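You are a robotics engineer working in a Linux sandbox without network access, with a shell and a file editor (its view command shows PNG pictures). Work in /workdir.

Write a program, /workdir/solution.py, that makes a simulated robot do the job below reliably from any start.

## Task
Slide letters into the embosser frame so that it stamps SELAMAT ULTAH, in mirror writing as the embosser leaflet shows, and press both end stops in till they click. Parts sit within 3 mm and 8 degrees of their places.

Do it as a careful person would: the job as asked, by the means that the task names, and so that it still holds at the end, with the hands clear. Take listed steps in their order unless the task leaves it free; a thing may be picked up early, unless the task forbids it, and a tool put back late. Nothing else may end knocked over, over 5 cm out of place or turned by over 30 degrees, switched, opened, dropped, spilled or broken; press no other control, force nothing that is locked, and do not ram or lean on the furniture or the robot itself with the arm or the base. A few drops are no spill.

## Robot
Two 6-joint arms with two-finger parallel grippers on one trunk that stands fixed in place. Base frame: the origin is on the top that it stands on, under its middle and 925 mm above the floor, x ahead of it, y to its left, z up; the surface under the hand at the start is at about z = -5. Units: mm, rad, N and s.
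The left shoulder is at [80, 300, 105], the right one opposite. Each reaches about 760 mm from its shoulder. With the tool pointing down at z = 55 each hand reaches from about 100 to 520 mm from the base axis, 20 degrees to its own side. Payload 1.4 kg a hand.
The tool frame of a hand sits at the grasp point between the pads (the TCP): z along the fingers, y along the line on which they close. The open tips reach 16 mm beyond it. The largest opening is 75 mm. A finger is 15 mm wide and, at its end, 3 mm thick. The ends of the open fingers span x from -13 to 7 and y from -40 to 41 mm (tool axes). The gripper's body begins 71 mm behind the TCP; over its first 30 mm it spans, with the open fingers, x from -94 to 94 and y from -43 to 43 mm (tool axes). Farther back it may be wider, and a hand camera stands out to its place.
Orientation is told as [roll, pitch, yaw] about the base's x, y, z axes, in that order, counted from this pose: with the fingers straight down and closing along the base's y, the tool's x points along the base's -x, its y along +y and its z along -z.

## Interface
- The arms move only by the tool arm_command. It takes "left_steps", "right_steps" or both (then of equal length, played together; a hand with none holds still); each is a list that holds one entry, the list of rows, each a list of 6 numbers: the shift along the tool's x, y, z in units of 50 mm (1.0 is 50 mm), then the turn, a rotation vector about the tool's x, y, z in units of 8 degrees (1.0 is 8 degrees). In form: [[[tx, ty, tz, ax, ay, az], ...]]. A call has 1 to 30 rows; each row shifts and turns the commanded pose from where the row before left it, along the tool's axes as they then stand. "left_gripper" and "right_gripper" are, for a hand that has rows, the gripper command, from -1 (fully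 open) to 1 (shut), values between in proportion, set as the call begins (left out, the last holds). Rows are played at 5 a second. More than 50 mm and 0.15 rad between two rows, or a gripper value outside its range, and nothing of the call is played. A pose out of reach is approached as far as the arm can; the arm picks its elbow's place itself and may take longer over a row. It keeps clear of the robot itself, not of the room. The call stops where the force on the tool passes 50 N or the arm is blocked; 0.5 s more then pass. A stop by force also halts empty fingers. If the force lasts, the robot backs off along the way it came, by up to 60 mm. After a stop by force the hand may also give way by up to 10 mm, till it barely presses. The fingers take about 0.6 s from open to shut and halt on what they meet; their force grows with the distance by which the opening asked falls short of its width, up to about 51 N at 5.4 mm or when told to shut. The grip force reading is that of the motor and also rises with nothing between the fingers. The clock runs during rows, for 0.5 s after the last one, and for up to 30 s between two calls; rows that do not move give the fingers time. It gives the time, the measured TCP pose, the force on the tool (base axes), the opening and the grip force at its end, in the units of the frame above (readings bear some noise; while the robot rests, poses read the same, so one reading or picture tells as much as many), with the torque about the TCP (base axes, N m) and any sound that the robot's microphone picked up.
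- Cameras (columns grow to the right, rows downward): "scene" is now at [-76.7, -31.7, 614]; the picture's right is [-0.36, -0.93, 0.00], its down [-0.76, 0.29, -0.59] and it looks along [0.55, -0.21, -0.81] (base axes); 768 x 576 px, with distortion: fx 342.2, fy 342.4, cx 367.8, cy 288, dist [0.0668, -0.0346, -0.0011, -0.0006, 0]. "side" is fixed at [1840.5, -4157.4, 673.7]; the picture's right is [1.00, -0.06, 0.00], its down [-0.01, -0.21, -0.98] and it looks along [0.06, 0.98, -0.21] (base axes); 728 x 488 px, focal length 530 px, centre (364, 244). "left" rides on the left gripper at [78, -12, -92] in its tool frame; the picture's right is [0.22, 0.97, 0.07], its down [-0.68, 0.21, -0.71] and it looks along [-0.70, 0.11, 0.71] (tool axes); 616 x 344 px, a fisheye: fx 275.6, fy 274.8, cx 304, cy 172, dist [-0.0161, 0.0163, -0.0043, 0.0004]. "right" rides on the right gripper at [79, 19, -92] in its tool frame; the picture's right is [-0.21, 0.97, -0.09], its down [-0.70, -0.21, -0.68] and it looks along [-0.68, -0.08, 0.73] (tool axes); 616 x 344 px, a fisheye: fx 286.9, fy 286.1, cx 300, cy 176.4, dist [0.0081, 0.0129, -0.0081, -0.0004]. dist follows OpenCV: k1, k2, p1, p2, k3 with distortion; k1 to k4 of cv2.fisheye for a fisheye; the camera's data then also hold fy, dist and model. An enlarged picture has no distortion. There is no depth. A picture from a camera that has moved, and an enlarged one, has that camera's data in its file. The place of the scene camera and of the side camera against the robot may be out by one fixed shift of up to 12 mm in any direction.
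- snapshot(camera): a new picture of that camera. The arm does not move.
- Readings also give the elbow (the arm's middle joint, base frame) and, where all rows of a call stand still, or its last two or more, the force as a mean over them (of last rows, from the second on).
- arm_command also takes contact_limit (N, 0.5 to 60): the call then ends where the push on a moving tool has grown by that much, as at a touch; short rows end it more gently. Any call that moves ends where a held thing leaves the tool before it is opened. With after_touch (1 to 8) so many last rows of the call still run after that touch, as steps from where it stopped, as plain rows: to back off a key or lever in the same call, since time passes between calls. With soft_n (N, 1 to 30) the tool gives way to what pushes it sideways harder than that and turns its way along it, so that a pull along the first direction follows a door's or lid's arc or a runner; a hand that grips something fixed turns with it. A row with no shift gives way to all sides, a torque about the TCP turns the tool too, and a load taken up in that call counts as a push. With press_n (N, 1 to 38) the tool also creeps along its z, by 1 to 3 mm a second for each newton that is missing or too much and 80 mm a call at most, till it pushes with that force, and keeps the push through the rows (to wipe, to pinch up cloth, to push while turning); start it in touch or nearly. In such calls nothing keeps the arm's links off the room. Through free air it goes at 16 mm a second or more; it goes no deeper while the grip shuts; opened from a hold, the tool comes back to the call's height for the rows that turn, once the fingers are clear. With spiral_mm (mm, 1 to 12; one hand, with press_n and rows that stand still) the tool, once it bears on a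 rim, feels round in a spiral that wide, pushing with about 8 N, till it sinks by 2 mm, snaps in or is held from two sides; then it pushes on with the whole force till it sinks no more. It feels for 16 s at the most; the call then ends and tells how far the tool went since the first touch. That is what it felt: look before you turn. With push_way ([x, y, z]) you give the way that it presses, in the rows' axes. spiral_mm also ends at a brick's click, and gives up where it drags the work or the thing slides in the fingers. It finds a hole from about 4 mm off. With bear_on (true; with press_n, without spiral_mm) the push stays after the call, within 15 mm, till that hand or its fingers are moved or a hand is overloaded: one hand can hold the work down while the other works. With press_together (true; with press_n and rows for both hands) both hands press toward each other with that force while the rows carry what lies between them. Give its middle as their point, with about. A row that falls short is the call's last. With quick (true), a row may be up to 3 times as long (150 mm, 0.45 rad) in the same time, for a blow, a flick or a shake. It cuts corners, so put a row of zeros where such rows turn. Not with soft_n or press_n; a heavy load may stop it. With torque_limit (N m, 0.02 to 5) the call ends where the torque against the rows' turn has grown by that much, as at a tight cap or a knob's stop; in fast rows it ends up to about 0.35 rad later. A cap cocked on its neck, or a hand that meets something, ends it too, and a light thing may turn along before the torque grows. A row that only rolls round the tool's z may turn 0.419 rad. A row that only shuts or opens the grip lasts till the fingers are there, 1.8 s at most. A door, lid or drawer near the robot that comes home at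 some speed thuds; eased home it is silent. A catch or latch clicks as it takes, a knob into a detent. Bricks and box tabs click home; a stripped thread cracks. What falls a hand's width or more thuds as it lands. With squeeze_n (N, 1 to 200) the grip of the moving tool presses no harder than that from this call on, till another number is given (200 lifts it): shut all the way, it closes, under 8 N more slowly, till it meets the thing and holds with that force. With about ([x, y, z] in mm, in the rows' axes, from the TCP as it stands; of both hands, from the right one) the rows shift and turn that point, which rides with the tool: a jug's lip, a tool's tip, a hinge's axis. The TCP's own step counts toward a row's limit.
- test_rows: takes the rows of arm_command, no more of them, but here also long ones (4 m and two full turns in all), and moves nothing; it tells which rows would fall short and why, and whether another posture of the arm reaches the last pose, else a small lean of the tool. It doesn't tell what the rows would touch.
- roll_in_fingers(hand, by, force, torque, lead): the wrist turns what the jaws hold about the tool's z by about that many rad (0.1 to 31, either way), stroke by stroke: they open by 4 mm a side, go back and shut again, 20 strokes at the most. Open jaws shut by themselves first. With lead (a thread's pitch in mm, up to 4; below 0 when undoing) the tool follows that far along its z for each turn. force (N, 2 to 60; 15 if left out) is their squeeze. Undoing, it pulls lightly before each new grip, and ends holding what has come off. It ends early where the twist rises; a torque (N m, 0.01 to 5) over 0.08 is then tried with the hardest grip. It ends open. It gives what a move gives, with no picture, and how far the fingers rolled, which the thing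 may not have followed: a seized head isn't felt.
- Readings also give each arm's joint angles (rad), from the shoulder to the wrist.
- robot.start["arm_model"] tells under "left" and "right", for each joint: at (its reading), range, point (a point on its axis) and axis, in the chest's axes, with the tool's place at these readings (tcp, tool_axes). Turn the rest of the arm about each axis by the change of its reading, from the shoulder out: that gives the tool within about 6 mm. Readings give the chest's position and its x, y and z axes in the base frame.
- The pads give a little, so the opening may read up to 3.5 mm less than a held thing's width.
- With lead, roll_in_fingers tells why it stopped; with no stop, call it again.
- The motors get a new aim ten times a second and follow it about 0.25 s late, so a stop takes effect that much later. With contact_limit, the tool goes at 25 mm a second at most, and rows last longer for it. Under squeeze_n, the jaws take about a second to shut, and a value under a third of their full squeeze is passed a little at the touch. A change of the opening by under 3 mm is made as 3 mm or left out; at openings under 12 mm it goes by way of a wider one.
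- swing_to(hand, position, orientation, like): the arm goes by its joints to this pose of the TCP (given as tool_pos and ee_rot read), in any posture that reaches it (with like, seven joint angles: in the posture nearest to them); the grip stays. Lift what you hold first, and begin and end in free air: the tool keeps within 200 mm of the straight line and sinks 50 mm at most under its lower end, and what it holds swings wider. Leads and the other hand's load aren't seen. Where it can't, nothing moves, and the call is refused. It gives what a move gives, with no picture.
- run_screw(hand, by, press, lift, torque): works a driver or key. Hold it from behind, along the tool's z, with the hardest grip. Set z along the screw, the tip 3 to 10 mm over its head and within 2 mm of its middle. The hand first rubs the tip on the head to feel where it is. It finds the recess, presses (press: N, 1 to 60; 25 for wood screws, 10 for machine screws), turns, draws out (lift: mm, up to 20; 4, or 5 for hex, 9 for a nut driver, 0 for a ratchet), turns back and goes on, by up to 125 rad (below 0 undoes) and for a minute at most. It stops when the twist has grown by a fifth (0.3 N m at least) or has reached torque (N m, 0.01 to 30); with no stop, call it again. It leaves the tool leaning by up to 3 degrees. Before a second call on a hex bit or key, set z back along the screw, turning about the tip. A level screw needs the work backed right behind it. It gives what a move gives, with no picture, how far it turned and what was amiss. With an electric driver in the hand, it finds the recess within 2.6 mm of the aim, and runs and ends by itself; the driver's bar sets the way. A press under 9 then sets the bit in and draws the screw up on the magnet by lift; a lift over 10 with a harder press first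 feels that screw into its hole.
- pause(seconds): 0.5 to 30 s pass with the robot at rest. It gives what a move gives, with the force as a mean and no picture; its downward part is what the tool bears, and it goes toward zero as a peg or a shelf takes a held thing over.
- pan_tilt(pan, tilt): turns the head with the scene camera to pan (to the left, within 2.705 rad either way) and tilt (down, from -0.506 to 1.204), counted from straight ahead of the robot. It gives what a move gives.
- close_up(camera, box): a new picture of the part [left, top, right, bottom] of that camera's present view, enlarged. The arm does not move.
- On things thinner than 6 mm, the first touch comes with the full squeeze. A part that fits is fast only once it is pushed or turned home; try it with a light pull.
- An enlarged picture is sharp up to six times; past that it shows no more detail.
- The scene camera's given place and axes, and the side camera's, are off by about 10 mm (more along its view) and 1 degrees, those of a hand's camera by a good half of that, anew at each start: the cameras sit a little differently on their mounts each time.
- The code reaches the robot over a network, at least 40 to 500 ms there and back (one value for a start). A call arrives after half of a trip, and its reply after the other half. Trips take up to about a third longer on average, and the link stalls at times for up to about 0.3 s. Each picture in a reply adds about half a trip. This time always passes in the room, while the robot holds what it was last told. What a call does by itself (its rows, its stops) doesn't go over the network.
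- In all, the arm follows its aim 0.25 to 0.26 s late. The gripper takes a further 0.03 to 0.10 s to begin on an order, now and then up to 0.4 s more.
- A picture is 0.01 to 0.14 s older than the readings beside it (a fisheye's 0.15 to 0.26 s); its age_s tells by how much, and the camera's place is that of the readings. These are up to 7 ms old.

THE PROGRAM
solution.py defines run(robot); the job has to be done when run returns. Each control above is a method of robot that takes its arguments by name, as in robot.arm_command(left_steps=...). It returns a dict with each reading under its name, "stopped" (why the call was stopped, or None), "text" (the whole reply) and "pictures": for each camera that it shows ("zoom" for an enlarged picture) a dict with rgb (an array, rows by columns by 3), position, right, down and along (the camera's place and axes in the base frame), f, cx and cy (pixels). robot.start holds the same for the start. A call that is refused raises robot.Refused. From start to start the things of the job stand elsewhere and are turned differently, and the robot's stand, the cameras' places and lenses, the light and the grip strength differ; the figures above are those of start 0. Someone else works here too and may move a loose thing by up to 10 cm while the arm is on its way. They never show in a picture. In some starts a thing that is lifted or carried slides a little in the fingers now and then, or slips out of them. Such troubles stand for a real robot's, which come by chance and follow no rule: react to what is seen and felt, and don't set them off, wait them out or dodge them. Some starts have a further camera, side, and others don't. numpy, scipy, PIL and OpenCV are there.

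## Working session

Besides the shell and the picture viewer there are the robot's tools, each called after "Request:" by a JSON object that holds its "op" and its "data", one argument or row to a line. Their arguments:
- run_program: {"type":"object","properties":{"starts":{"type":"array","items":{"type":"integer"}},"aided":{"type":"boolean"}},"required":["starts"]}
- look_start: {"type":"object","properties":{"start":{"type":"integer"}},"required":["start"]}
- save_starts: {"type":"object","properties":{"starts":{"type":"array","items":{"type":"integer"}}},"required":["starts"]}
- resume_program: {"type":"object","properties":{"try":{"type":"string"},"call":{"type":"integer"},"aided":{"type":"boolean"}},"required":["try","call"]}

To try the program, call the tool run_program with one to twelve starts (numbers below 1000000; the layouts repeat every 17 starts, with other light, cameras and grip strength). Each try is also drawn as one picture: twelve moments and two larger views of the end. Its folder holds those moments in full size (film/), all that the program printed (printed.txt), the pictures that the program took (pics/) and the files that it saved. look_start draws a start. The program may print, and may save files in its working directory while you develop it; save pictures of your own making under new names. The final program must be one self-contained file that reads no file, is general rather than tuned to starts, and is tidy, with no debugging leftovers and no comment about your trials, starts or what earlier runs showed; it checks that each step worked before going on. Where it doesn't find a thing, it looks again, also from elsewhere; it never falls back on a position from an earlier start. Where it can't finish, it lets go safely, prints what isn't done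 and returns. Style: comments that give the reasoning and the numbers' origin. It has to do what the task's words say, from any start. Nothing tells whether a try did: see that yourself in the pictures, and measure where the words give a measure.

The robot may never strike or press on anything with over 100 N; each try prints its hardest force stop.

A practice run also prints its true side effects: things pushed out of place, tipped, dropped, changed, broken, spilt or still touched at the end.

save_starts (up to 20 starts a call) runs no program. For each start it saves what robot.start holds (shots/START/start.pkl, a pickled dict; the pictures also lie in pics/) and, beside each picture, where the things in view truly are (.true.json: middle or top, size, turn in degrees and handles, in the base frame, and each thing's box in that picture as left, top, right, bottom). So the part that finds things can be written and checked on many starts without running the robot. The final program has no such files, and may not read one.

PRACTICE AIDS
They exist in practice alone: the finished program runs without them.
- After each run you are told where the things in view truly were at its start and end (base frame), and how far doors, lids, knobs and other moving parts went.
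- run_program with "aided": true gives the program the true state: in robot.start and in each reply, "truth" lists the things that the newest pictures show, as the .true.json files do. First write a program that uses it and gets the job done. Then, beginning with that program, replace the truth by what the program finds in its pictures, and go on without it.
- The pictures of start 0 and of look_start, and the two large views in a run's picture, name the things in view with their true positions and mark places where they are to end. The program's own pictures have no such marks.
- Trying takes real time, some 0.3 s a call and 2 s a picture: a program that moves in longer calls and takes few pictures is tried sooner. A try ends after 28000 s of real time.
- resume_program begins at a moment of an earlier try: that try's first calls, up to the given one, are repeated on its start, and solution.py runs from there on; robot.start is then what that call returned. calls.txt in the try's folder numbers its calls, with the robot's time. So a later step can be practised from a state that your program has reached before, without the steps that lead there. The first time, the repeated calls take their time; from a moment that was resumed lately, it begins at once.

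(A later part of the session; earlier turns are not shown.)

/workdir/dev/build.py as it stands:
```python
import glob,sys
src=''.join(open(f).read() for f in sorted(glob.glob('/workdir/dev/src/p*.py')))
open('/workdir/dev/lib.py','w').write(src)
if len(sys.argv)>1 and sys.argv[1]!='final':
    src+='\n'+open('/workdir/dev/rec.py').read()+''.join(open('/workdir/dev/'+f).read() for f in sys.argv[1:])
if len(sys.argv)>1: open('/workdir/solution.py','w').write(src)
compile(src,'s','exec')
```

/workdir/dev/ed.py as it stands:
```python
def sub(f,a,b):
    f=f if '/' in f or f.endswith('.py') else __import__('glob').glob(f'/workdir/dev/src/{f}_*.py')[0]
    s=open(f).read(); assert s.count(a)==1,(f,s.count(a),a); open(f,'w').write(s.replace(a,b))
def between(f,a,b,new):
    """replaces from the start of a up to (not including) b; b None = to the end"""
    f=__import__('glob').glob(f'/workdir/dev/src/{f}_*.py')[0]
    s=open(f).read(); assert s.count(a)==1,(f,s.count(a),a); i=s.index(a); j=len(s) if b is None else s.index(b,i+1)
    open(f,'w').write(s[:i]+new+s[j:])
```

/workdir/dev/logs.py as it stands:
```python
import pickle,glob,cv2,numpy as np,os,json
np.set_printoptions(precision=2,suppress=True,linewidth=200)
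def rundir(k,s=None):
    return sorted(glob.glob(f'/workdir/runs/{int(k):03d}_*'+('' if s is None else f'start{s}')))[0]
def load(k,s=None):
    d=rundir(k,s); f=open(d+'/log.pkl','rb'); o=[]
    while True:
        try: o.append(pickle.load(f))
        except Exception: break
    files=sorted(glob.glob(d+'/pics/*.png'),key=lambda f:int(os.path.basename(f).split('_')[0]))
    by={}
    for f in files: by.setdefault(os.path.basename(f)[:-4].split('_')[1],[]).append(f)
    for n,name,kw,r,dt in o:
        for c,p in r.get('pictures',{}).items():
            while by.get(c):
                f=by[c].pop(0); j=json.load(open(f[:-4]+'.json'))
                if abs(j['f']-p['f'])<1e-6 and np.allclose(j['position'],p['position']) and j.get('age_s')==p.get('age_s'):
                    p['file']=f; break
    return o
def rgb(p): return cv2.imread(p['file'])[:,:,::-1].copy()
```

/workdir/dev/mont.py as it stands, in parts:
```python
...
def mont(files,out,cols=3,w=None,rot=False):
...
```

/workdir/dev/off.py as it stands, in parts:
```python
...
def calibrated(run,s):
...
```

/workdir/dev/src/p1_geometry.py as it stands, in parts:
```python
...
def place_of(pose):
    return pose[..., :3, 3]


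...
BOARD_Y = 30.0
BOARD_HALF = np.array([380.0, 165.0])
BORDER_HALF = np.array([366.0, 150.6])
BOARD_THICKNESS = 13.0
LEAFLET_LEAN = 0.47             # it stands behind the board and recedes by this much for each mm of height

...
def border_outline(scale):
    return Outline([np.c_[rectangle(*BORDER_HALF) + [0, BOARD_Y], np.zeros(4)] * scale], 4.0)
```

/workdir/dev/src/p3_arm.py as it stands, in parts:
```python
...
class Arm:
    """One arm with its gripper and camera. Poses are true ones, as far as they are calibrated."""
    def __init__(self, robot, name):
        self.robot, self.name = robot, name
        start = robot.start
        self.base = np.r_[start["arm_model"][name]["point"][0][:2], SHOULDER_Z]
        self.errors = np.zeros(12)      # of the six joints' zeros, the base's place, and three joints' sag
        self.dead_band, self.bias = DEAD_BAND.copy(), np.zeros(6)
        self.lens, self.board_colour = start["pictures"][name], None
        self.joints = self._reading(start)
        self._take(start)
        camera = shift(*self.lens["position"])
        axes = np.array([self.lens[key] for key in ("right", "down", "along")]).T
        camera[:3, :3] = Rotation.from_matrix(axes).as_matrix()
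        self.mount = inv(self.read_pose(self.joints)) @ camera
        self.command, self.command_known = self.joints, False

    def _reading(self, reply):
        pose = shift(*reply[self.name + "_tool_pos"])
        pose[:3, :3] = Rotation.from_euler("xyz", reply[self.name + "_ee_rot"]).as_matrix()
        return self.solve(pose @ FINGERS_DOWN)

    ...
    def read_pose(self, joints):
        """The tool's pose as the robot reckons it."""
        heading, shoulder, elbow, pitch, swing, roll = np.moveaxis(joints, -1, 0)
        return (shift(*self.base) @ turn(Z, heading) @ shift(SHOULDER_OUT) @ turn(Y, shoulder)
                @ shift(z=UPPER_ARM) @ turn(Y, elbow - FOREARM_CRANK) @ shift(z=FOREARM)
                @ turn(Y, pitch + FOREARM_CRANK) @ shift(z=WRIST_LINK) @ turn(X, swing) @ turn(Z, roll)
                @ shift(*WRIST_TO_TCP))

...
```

View /workdir/runs/010_start0/film.png

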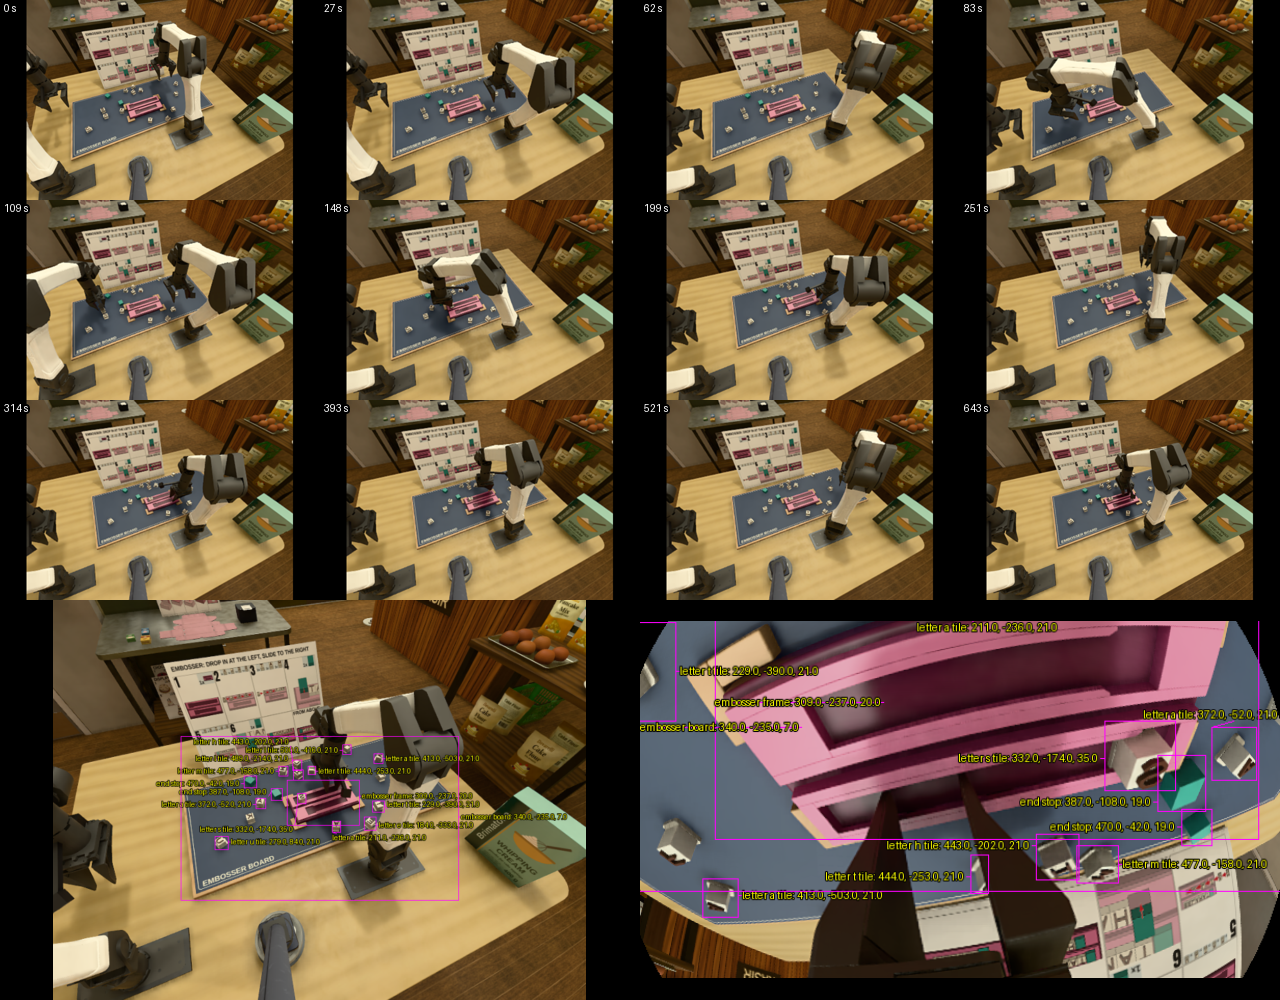

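```bash
cd /workdir; cat dev/mont.py; sed -n 95,120p runs/010_start0/calls.txt | cut -c1-200
```

```text
import sys,cv2,numpy as np,os
def mont(files,out,cols=3,w=None,rot=False):
    ims=[]
    for f in files:
        im=cv2.imread(f) if isinstance(f,str) else f
        if rot: im=im[::-1,::-1].copy()
        if w: im=cv2.resize(im,(w,int(im.shape[0]*w/im.shape[1])),interpolation=cv2.INTER_AREA if w<im.shape[1] else cv2.INTER_CUBIC)
        if isinstance(f,str): cv2.putText(im,os.path.basename(f)[:-4],(4,16),0,0.5,(0,255,255),1)
        ims.append(im)
    H=max(i.shape[0] for i in ims);W=max(i.shape[1] for i in ims)
    rows=(len(ims)+cols-1)//cols
    o=np.zeros((rows*H,cols*W,3),np.uint8)
    for k,i in enumerate(ims): o[k//cols*H:k//cols*H+i.shape[0],k%cols*W:k%cols*W+i.shape[1]]=i
    cv2.imwrite(out,o)
if __name__=='__main__':
    out,cols,w=sys.argv[1],int(sys.argv[2]),int(sys.argv[3])
    mont(sys.argv[4:],out,cols,abs(w) or None,rot=w<0)
95 143.7 s arm_command
96 148.5 s arm_command
97 148.7 s close_up
98 150.3 s arm_command
99 151.5 s arm_command
100 152.7 s arm_command
101 152.9 s close_up
102 154.5 s arm_command
103 154.8 s close_up
104 156.4 s arm_command
105 156.7 s close_up
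106 158.7 s arm_command
107 159.0 s close_up
108 160.3 s arm_command
109 160.6 s close_up
110 165.8 s arm_command
111 166.1 s close_up
112 167.8 s arm_command
113 168.1 s close_up
114 169.7 s arm_command
115 171.4 s arm_command
116 171.7 s close_up
117 177.9 s arm_command
118 178.3 s close_up
119 178.7 s close_up
120 179.4 s close_up
```

```bash
cd /workdir/dev; cat > show.py <<'E'
"""show.py run start cols width n n n ... : the zooms of these calls with the fitted edges"""
import sys; from logs import *; from mont import mont
def show(run,start,ns,cols=3,w=500,over=True,out='/workdir/view/a.png',crop=None):
    L=load(run,start); ims=[]
    for n in ns:
        c=[r for k,name,kw,r,_ in L if k==n and 'zoom' in r.get('pictures',{})]
        if not c: print('no picture',n); continue
        im=cv2.imread(c[0]['pictures']['zoom']['file'])
        if over:
            for k,name,kw,r,_ in L:
                if name=='note' and kw.get('fit')==n:
                    for u,v in kw['pixels']: cv2.circle(im,(int(u*16),int(v*16)),10,(0,255,0),-1,cv2.LINE_AA,4)
        if crop: h=im.shape[0]; im=im[int(crop[1]*h):int(crop[3]*h),int(crop[0]*h):int(crop[2]*h)]
        im=im[::-1,::-1].copy(); im=cv2.resize(im,(w,w*im.shape[0]//im.shape[1]),interpolation=cv2.INTER_CUBIC if w>im.shape[1] else cv2.INTER_AREA)
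        cv2.putText(im,str(n),(4,18),0,0.6,(0,255,255),2); ims.append(im)
    mont(ims,out,cols)
if __name__=='__main__':
    a=[int(x) for x in sys.argv[1:]]
    show(a[0],a[1],a[4:],a[2],abs(a[3]),a[3]>0)
E
python show.py 10 0 3 -520 101 103 107 109 111 116
```

```text
(no output)
```

View /workdir/view/a.png

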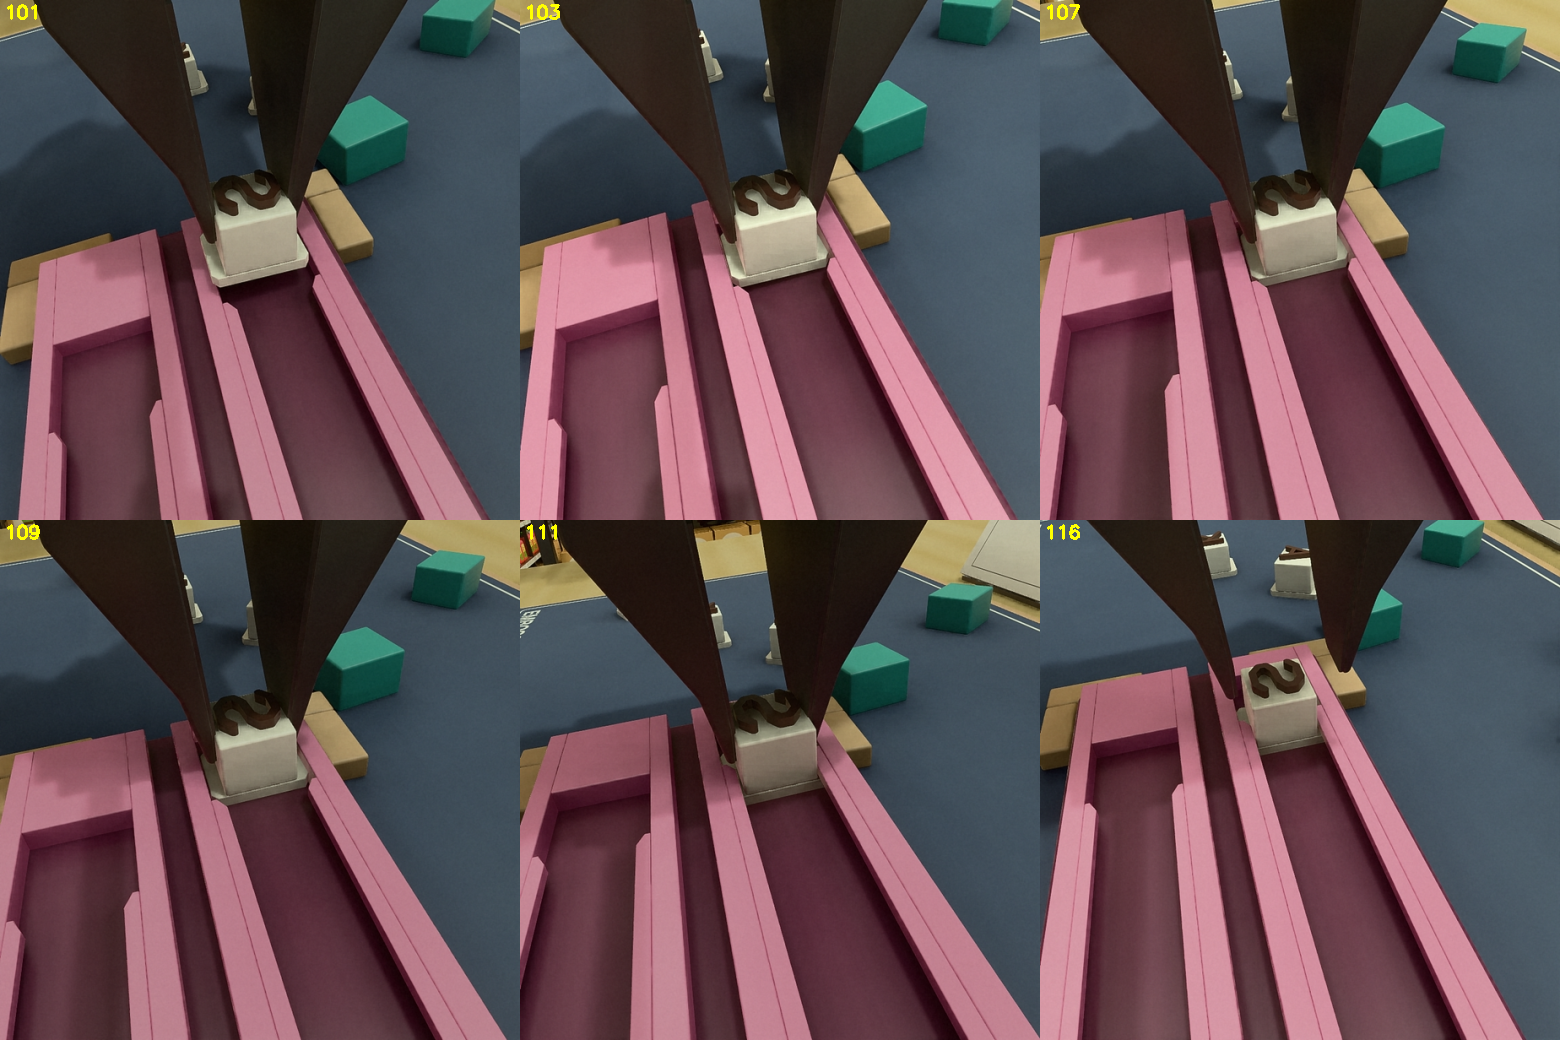

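```bash
cd /workdir/dev; python - <<'E'
from show import *
from lib import *
show(10,23,[152,182,184,189],4,400,False,'/workdir/view/b.png')
show(10,13,[80,87],4,400,False,'/workdir/view/c.png')
a,b=cv2.imread('/workdir/view/b.png'),cv2.imread('/workdir/view/c.png')
f=cv2.imread('/workdir/runs/010_start13/film.png')[600:,640:]; b[:400,800:1440]=f[:400]
cv2.imwrite('/workdir/view/a.png',np.vstack([a,b]))
for n,name,kw,r,dt in load(10,13):
    if 80<=n<=95:
        if name=='note' and 'move' in kw: print(n,'short',1000*(kw['path'][-1]-kw['joints']),'bias',1000*kw['bias'],'j',kw['joints'],len(kw['path']))
        elif name=='arm_command': print(n,r['right_tool_pos'],r['right_ft_force'],r['right_finger_gap'])
E
```

```text
81 [443.6, -50.9, 63.4] [-0.5, 0.3, -0.9] 28.2
81 short [ 1.57 -2.13  6.77 -4.78 -2.18  1.23] bias [ 0.82  1.01  0.05 -3.09 -1.17 -0.66] j [ 0.54  0.5   1.46  0.81 -0.28 -0.81] 1
82 [442.2, -50.5, 39.3] [0.3, 0.2, 1.0] 28.2
82 short [-0.1  10.53 -5.72  4.43 -1.3  -1.63] bias [ 0.8   3.01 -1.38 -1.98 -1.49 -1.07] j [ 0.54  0.51  1.54  0.71 -0.28 -0.81] 2
83 [442.7, -51.4, 37.0] [-3.0, -1.4, -0.7] 28.2
83 short [-0.1  -0.95  3.68 -4.41  0.    0.19] bias [ 0.77  2.77 -0.46 -3.09 -1.49 -1.02] j [ 0.54  0.52  1.53  0.72 -0.28 -0.81] 1
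84 [442.9, -51.6, 36.5] [-3.8, -1.3, 0.7] 16.2
85 [442.8, -52.4, 57.8] [0.2, -0.2, -1.3] 16.2
85 short [ -0.1  -10.17  -2.29   3.41  -2.46   1.17] bias [ 0.77  2.77 -0.46 -3.09 -1.49 -1.02] j [ 0.54  0.51  1.47  0.8  -0.28 -0.81] 3
86 [378.1, 126.9, 55.0] [-1.2, -0.9, 0.9] 16.5
86 short [ 10.78  47.33 -98.94  40.25  -2.7   11.54] bias [ 2.77  4.77 -2.46 -1.09 -2.17  0.98] j [ 0.9   1.15  0.32  1.39 -0.25 -0.65] 15
88 [378.1, 126.1, 50.5] [3.1, 1.7, 6.0] 16.5
88 short [  2.29  11.84  39.41 -25.2   -7.44  -3.93] bias [ 3.35  6.77 -0.46 -3.09 -4.03  0.  ] j [ 0.89  1.1   0.45  1.31 -0.29 -0.64] 1
89 [377.5, 126.9, 49.6] [0.1, -3.0, 4.6] 16.5
89 short [  2.29  14.88  29.59 -18.33  -4.96   0.47] bias [ 3.92  8.77  1.54 -5.09 -5.27  0.12] j [ 0.89  1.09  0.46  1.31 -0.3  -0.65] 1
90 [377.2, 127.0, 49.4] [-2.3, -3.7, 5.8] 16.5
90 short [  2.29  14.88  29.59 -18.33  -3.95   0.47] bias [ 4.49 10.77  3.54 -7.09 -6.25  0.24] j [ 0.89  1.09  0.46  1.31 -0.3  -0.65] 1
91 [377.2, 127.4, 49.4] [2.3, -0.2, 8.8] 16.5
91 short [  2.29  15.74  26.7  -15.24  -2.77   0.47] bias [ 5.07 12.77  5.54 -9.09 -6.95  0.35] j [ 0.89  1.09  0.46  1.3  -0.3  -0.65] 1
92 [376.8, 127.5, 49.2] [3.7, 1.3, 9.9] 16.5
92 short [ 2.29 28.22  1.1   0.34 -2.53 -0.25] bias [ 5.64 14.77  5.81 -9.   -7.58  0.29] j [ 0.89  1.08  0.49  1.29 -0.3  -0.65] 1
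93 [376.5, 127.7, 48.8] [-1.8, -5.7, 5.6] 16.5
93 short [ 2.29 26.87  5.66 -1.08 -0.41 -0.25] bias [ 6.21 16.77  7.23 -9.27 -7.68  0.23] j [ 0.89  1.08  0.48  1.29 -0.3  -0.65] 1
94 [377.1, 128.2, 48.9] [-1.4, -4.7, 7.5] 16.5
94 short [  2.29  10.74  37.96 -17.88  -0.41  -0.25] bias [  6.78  18.77   9.23 -11.27  -7.79   0.17] j [ 0.89  1.1   0.45  1.31 -0.3  -0.65] 1
95 [376.8, 128.4, 49.0] [2.9, 0.1, 11.0] 16.5
95 short [  2.29  14.48  27.2  -13.01  -0.41  -0.25] bias [  7.36  20.77  11.23 -13.27  -7.89   0.1 ] j [ 0.89  1.09  0.46  1.3  -0.3  -0.65] 1
```

View /workdir/view/a.png

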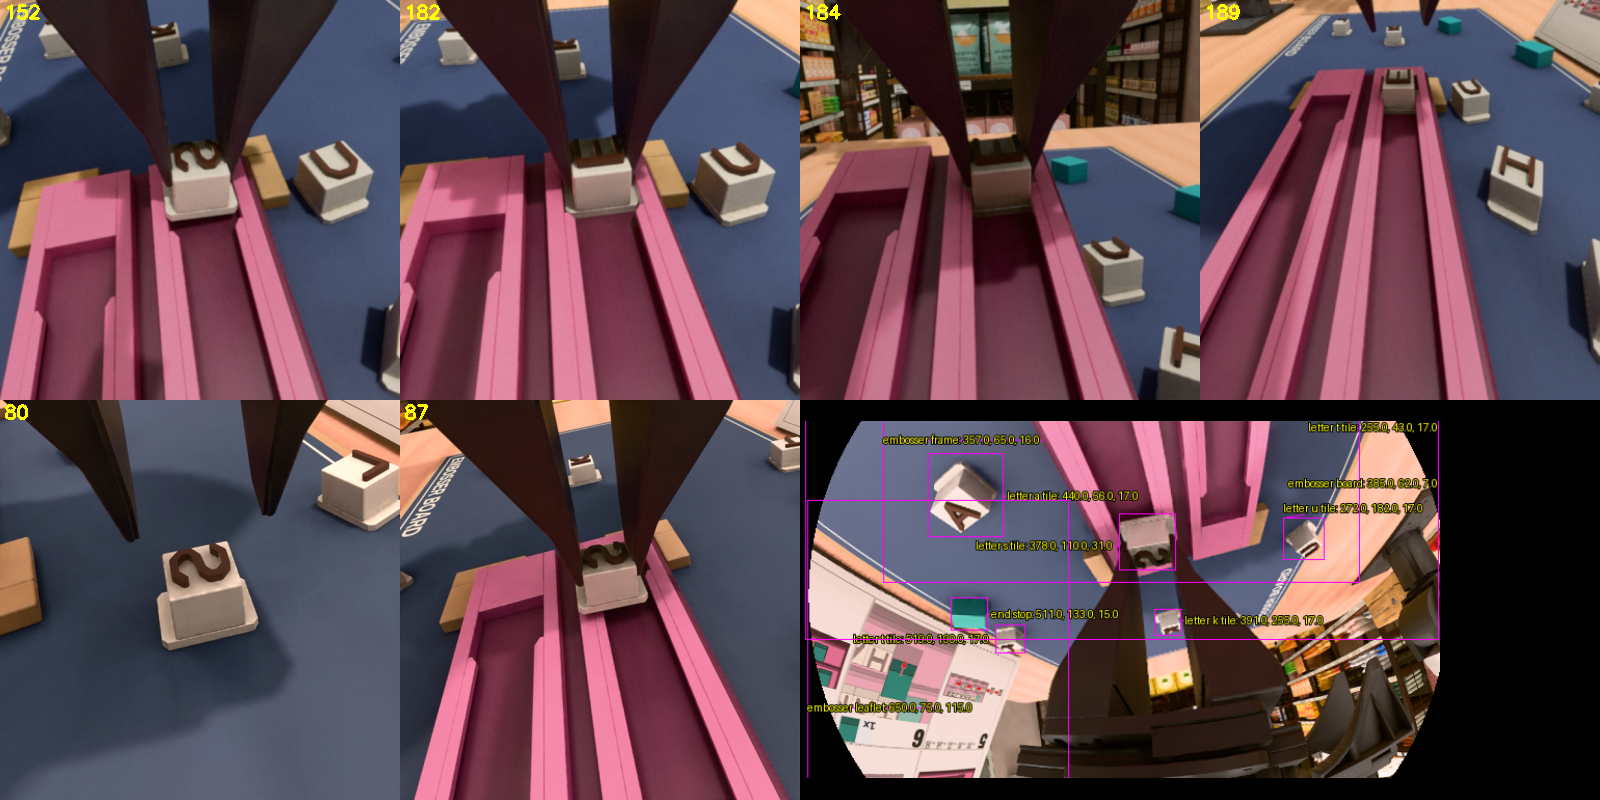

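```bash
cd /workdir/dev
cat > t_k.py <<'E'
from logs import *; from lib import *
class R: pass
for st in 0,13,23:
    L=load(10,st); r=R(); r.start=L[0][3]
    for c,p in r.start['pictures'].items(): p['rgb']=np.zeros((344,616,3))
    a=Arm(r,'right'); D=[];T=[]; last=None
    for n,name,kw,rep,dt in L:
        if name=='arm_command': last=rep
        if name=='note' and kw.get('move')=='right':
            q=a._reading(last); P=a.read_pose(q)
            J=np.array([np.r_[place_of(a.read_pose(q+1e-5*e))-place_of(P),Rotation.from_matrix(a.read_pose(q+1e-5*e)[:3,:3]@P[:3,:3].T).as_rotvec()]/1e-5 for e in np.eye(6)])
            W=np.r_[np.array(last['right_ft_force'])/1000,last['right_ft_torque']]
            D.append(kw['cmd']-q);T.append(-J@W)
    D=np.array(D);T=np.array(T)
    print(st,len(D),[np.polyfit(D[:,k],T[:,k],1).round(2).tolist() for k in range(6)],[round(np.corrcoef(D[:,k],T[:,k])[0,1],2) for k in range(6)])
    print('  max',np.abs(D).max(0),np.abs(T).max(0))
E
python t_k.py
```

```text
0 76 [[35.26, 0.03], [36.62, -0.11], [74.06, 0.28], [-4.41, -0.18], [8.45, -0.01], [2.33, 0.01]] [np.float64(0.69), np.float64(0.49), np.float64(0.92), np.float64(-0.15), np.float64(0.75), np.float64(0.3)]
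  max [0.03 0.05 0.04 0.05 0.1  0.02] [1.84 3.68 3.68 1.17 0.95 0.17]
13 26 [[55.09, -0.09], [56.49, 0.07], [23.41, 0.2], [-3.03, -0.22], [5.84, 0.02], [3.65, -0.02]] [np.float64(0.76), np.float64(0.68), np.float64(0.55), np.float64(-0.08), np.float64(0.47), np.float64(0.25)]
  max [0.02 0.06 0.11 0.04 0.02 0.01] [1.22 5.64 3.3  1.22 0.27 0.17]
23 78 [[72.79, -0.09], [55.55, 0.07], [69.41, 0.25], [6.94, -0.02], [9.96, 0.0], [9.07, -0.02]] [np.float64(0.96), np.float64(0.7), np.float64(0.91), np.float64(0.34), np.float64(0.97), np.float64(0.91)]
  max [0.09 0.06 0.06 0.16 0.33 0.12] [6.28 5.02 4.99 1.75 3.31 1.09]
```

```bash
cd /workdir/dev; cat off.py; cat t_cal3.py | head -40; cat t_plan.py
```

```text
from logs import *
import importlib, lib
from lib import *
class FakeRobot:
    def __init__(s,start):
        s.start=dict(start); s.start['pictures']={c:dict(p,rgb=rgb(p)) for c,p in start['pictures'].items() if 'file' in p}
def survey(run,start):
    """returns arms, list of pictures, truth"""
    L=load(run,start); R=FakeRobot(L[0][3])
    arms={n:Arm(R,n) for n in('left','right')}
    pics=[];truth={};last=None;seen=set()
    for n,name,kw,r,dt in L:
        for t in r.get('truth',[]) or []:
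            truth[(t['name'],)+tuple(np.round(np.array(t.get('centre',t.get('top')))[:2]/15))]=t
        if name=='close_up':
            last=dict(r['pictures']['zoom']); last['rgb']=rgb(last)
            if kw['camera'] not in seen:
                seen.add(kw['camera']); R.close_up=lambda **k:{'pictures':{'zoom':last}}
                arms[kw['camera']].calibrate_mount()
        if name=='note' and 'survey' in kw:
            a=arms[kw['survey']]; a.joints=kw['joints']; a.gap=kw['gap']; p=Picture(last,a); p.cmd=kw['cmd']; p.file=last['file']; pics.append(p)
    return arms,pics,list(truth.values())

def calibrated(run,s):
    arms,pics,truth=survey(run,s)
    for p in pics: p.joints=p.joints-PLAY*np.clip((p.cmd-p.joints)/0.003,-1,1)*(run<9)
    B=Board(pics,list(arms.values()))
    fr=[t for t in truth if 'embosser frame' in t['name']][0]
    W=B.frame@inv(shift(*fr['centre'][:2],fr['foot_top_z'][0])@turn(Z,fr['yaw']*DEG))
    for t in truth:
        if 'centre' in t: t['at']=apply(W,t['centre']); t['yw']=t['yaw']*DEG+yaw_of(W)
    return arms,pics,truth,B
def zoom(p,place,half=40):
    """a close-up made from a wide picture (same camera axes, shifted centre)"""
    c=apply(inv(p.camera),place); u=p.pixels(c); k=308/(half*p.focal/c[2]*length(c)/c[2])
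    im=cv2.warpAffine(cv2.imread(p.file)[:,:,::-1],np.array([[k,0,308-k*u[0]],[0,k,308-k*u[1]]]),(616,616),flags=cv2.INTER_CUBIC,borderMode=cv2.BORDER_REPLICATE)
    q=Picture(dict(rgb=im,f=p.focal*k,cx=(p.centre[0]-u[0])*k+308,cy=(p.centre[1]-u[1])*k+308),p.arm); q.joints,q.gap,q.correction=p.joints,p.gap,p.correction
    return q
def draw(p,things,im=None,col=(0,255,0),r=1):
    if im is None: im=np.ascontiguousarray(p.rgb[:,:,::-1].astype(np.uint8))
    for sh,pose in things:
        for u in Edges(p,sh,inv(p.camera)@pose).pixels: cv2.circle(im,tuple((u*16).astype(int)),int(16*r),col,-1,cv2.LINE_AA,shift=4)
    return im
def label(im,t,sc=1):
    im=im[::-1,::-1].copy(); cv2.putText(im,t,(5,int(28*sc)),0,sc,(0,0,0),4); cv2.putText(im,t,(5,int(28*sc)),0,sc,(0,255,255),2); return im
import sys,time
from off import *
from scipy.optimize import least_squares
Board.PICTURE_DOUBT=np.repeat([3.,0.015],3)
for s in map(int,sys.argv[1:]):
    arms,pics,truth=survey(6,s)
    B=Board(pics); sh=B.calibrate(pics,list(arms.values()))
    fr=[t for t in truth if 'frame' in t['name']][0]
    W=shift(*fr['centre'][:2],fr['foot_top_z'][0])@turn(Z,fr['yaw']*DEG)@inv(B._poses(B.values)[1])
    for a in arms.values():
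        P=[]
        for p in pics:
            if p.arm is not a or p.gap>5: continue
            e=Edges(p,frame_outline(B.values[[4,4,5]]),inv(p.camera)@B._poses(B.values)[1],p.behind_hand())
            if len(e.points)>200: P.append(p)
        T=np.array([W@p.tool for p in P]); Q=np.array([p.joints for p in P]); D=np.array([p.cmd-p.joints for p in P])
        for mode in 'none','back','back+tool':
            def res(v):
                M=shift(*v[18:20],0)@turn(Z,v[20])@a.true_pose(Q+np.clip(D/0.003,-1,1)*v[12:18]*(mode!='none'),v[:12])@from_step(v[21:27]*(mode=='back+tool'))
                r=np.array([to_step(inv(m)@t) for m,t in zip(M,T)])
                res.r=r
                return np.r_[(r/np.repeat([.3,.002],3)).ravel(),v/np.r_[Board.ARM_DOUBT,[.01]*6,.5,.5,.005,2,2,2,.01,.01,.01]]
            v=least_squares(res,np.zeros(27)).x; res(v)
            print(s,a.name,len(P),mode,'rms',np.sqrt((res.r**2).mean(0))/[1,1,1,DEG,DEG,DEG],'base',v[6:9].round(1),'sag',v[9:12].round(3),'back',(v[12:18]*1000).round(1),v[21:24].round(1),(v[24:]/DEG).round(1))
import sys,time
from off import *
def truth_parts(truth,B):
    P=[]
    for t in truth:
        if 'tile' in t['name'] or 'end stop' in t['name']:
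            k=STOP if 'stop' in t['name'] else t['name'][7].upper(); R=resting_poses(k if k==STOP else BLANK,B)
            P.append(Part(k,shift(*t['at'][:2],B.floor(t['at']))@turn(Z,t['yw'])@R[0 if t['tilt']<10 else 1 if t['tilt']<95 else 2][0],B))
    return P
if __name__=='__main__':
  for s in map(int,sys.argv[1:]):
    arms,pics,truth,B=calibrated(6,s); loose=truth_parts(truth,B); PL=Planner(B,list(arms.values()),loose); print('start',s)
    for row,word in enumerate(ROWS):
        for i,k in enumerate((*word,STOP)):
            places=[B.frame@B.in_channel(row,x) for x in (ROW_START[row]+11.7,max(ROW_END[row]-10-20.2*i,ROW_START[row]+11.7))]
            out=k
            for n in range(5):
                C=[p for p in loose if p.kind==k]; t=time.time()
                if not C: break
                pl=min((PL.direct(p,places) for p in C),key=lambda p:p.cost)
                if pl.cost>4.5: pl=min((PL.indirect(p,places) for p in C),key=lambda p:p.cost)
                if pl.arm is None: out+=' NONE '+str(C[0].middle.round()); break
                T=pl.tool; a=pl.arm
                r=PL.route(a,a.joints_for(shift(z=HOVER)@T)); c=PL.clearance(a,a.true_pose(np.array(r)),30,pl.part).min(); a.joints=r[-1]
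                r=PL.route(a,a.joints_for(shift(z=HOVER)@(places[0] if pl.release is None else pl.release)@pl.grip)); a.joints=r[-1]
                out+=f' | {a.name[0]} {pl.cost:.1f} {pl.part.middle[:2].round()} tilt {np.arcsin(T[Z,X])/DEG:.0f} clr {c:.0f} rows {len(r)} {time.time()-t:.1f}s'
                if pl.release is None: loose.remove(pl.part); break
                R=pl.release
                pl.part.pose=R if R[2,2]<0.7 else shift(*R[:2,3],B.top)@turn(Z,yaw_of(R))
            print('  ',out)
```

```bash
cd /workdir/dev; python - <<'E'
from ed import *
sub('p1','BORDER_HALF = np.array([366.0, 150.6])\n','BORDER_HALF = np.array([366.0, 150.6])\nBORDER_HEIGHT = 0.6\n')
sub('p1','[0, BOARD_Y], np.zeros(4)]','[0, BOARD_Y], np.full(4, BORDER_HEIGHT)]')
E
python build.py; python - <<'E'
from off import *
for s in 0,2,3,10,13,21:
    arms,pics,truth,B=calibrated(6,s)
    fr=[t for t in truth if 'embosser frame' in t['name']][0]; bo=[t for t in truth if 'embosser board' in t['name']][0]; le=[t for t in truth if 'leaflet' in t['name']][0]
    print(s,B.scale.round(3).tolist(),round(B.top,1),fr['centre'],fr['size'],fr['foot_top_z'],bo['size'],le['size'])
print(fr)
E
```

```text
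Traceback (most recent call last):
  File "<stdin>", line 4, in <module>
IndexError: list index out of range
```

```bash
cd /workdir/dev; python - <<'E'
from off import *
for s in 0,2,3,10,13,21:
    arms,pics,truth,B=calibrated(6,s)
    fr=[t for t in truth if 'embosser frame' in t['name']][0]; le=[t for t in truth if 'leaflet' in t['name']]; ti=[t for t in truth if 'tile' in t['name']]
    print(s,B.scale.round(3).tolist(),round(B.top,1),fr['centre'],fr['size'],fr['foot_top_z'],le and le[0]['size'],ti[0]['size'])
print(fr)
E
```

```text
0 [1.075, 1.075, 1.071] 5.7 [302.0, -122.0, 20.0] [206.0, 99.0, 21.0] [9.0, 30.0] [] [22.0, 28.0, 24.0]
2 [0.95, 0.95, 0.911] 3.0 [354.0, -18.0, 16.0] [182.0, 87.0, 18.0] [7.0, 25.0] [] [19.0, 25.0, 20.0]
3 [1.013, 1.013, 0.999] 0.0 [333.0, -114.0, 13.0] [194.0, 93.0, 20.0] [3.0, 22.0] [] [20.0, 26.0, 22.0]
10 [0.98, 0.98, 1.023] 0.6 [361.0, -95.0, 14.0] [188.0, 90.0, 20.0] [4.0, 24.0] [] [20.0, 25.0, 22.0]
13 [0.92, 0.92, 0.766] 3.5 [357.0, 64.0, 16.0] [176.0, 84.0, 15.0] [8.0, 23.0] [] [18.0, 24.0, 17.0]
21 [1.01, 1.01, 0.893] 5.1 [307.0, 111.0, 19.0] [194.0, 93.0, 18.0] [10.0, 27.0] [] [20.0, 26.0, 20.0]
{'name': 'embosser frame', 'centre': [307.0, 111.0, 19.0], 'size': [194.0, 93.0, 18.0], 'yaw': -97.0, 'tilt': 0, 'foot_top_z': [10.0, 27.0], 'at': array([297.35, 110.18,  14.06]), 'yw': np.float64(-1.6953401107571848)}
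```

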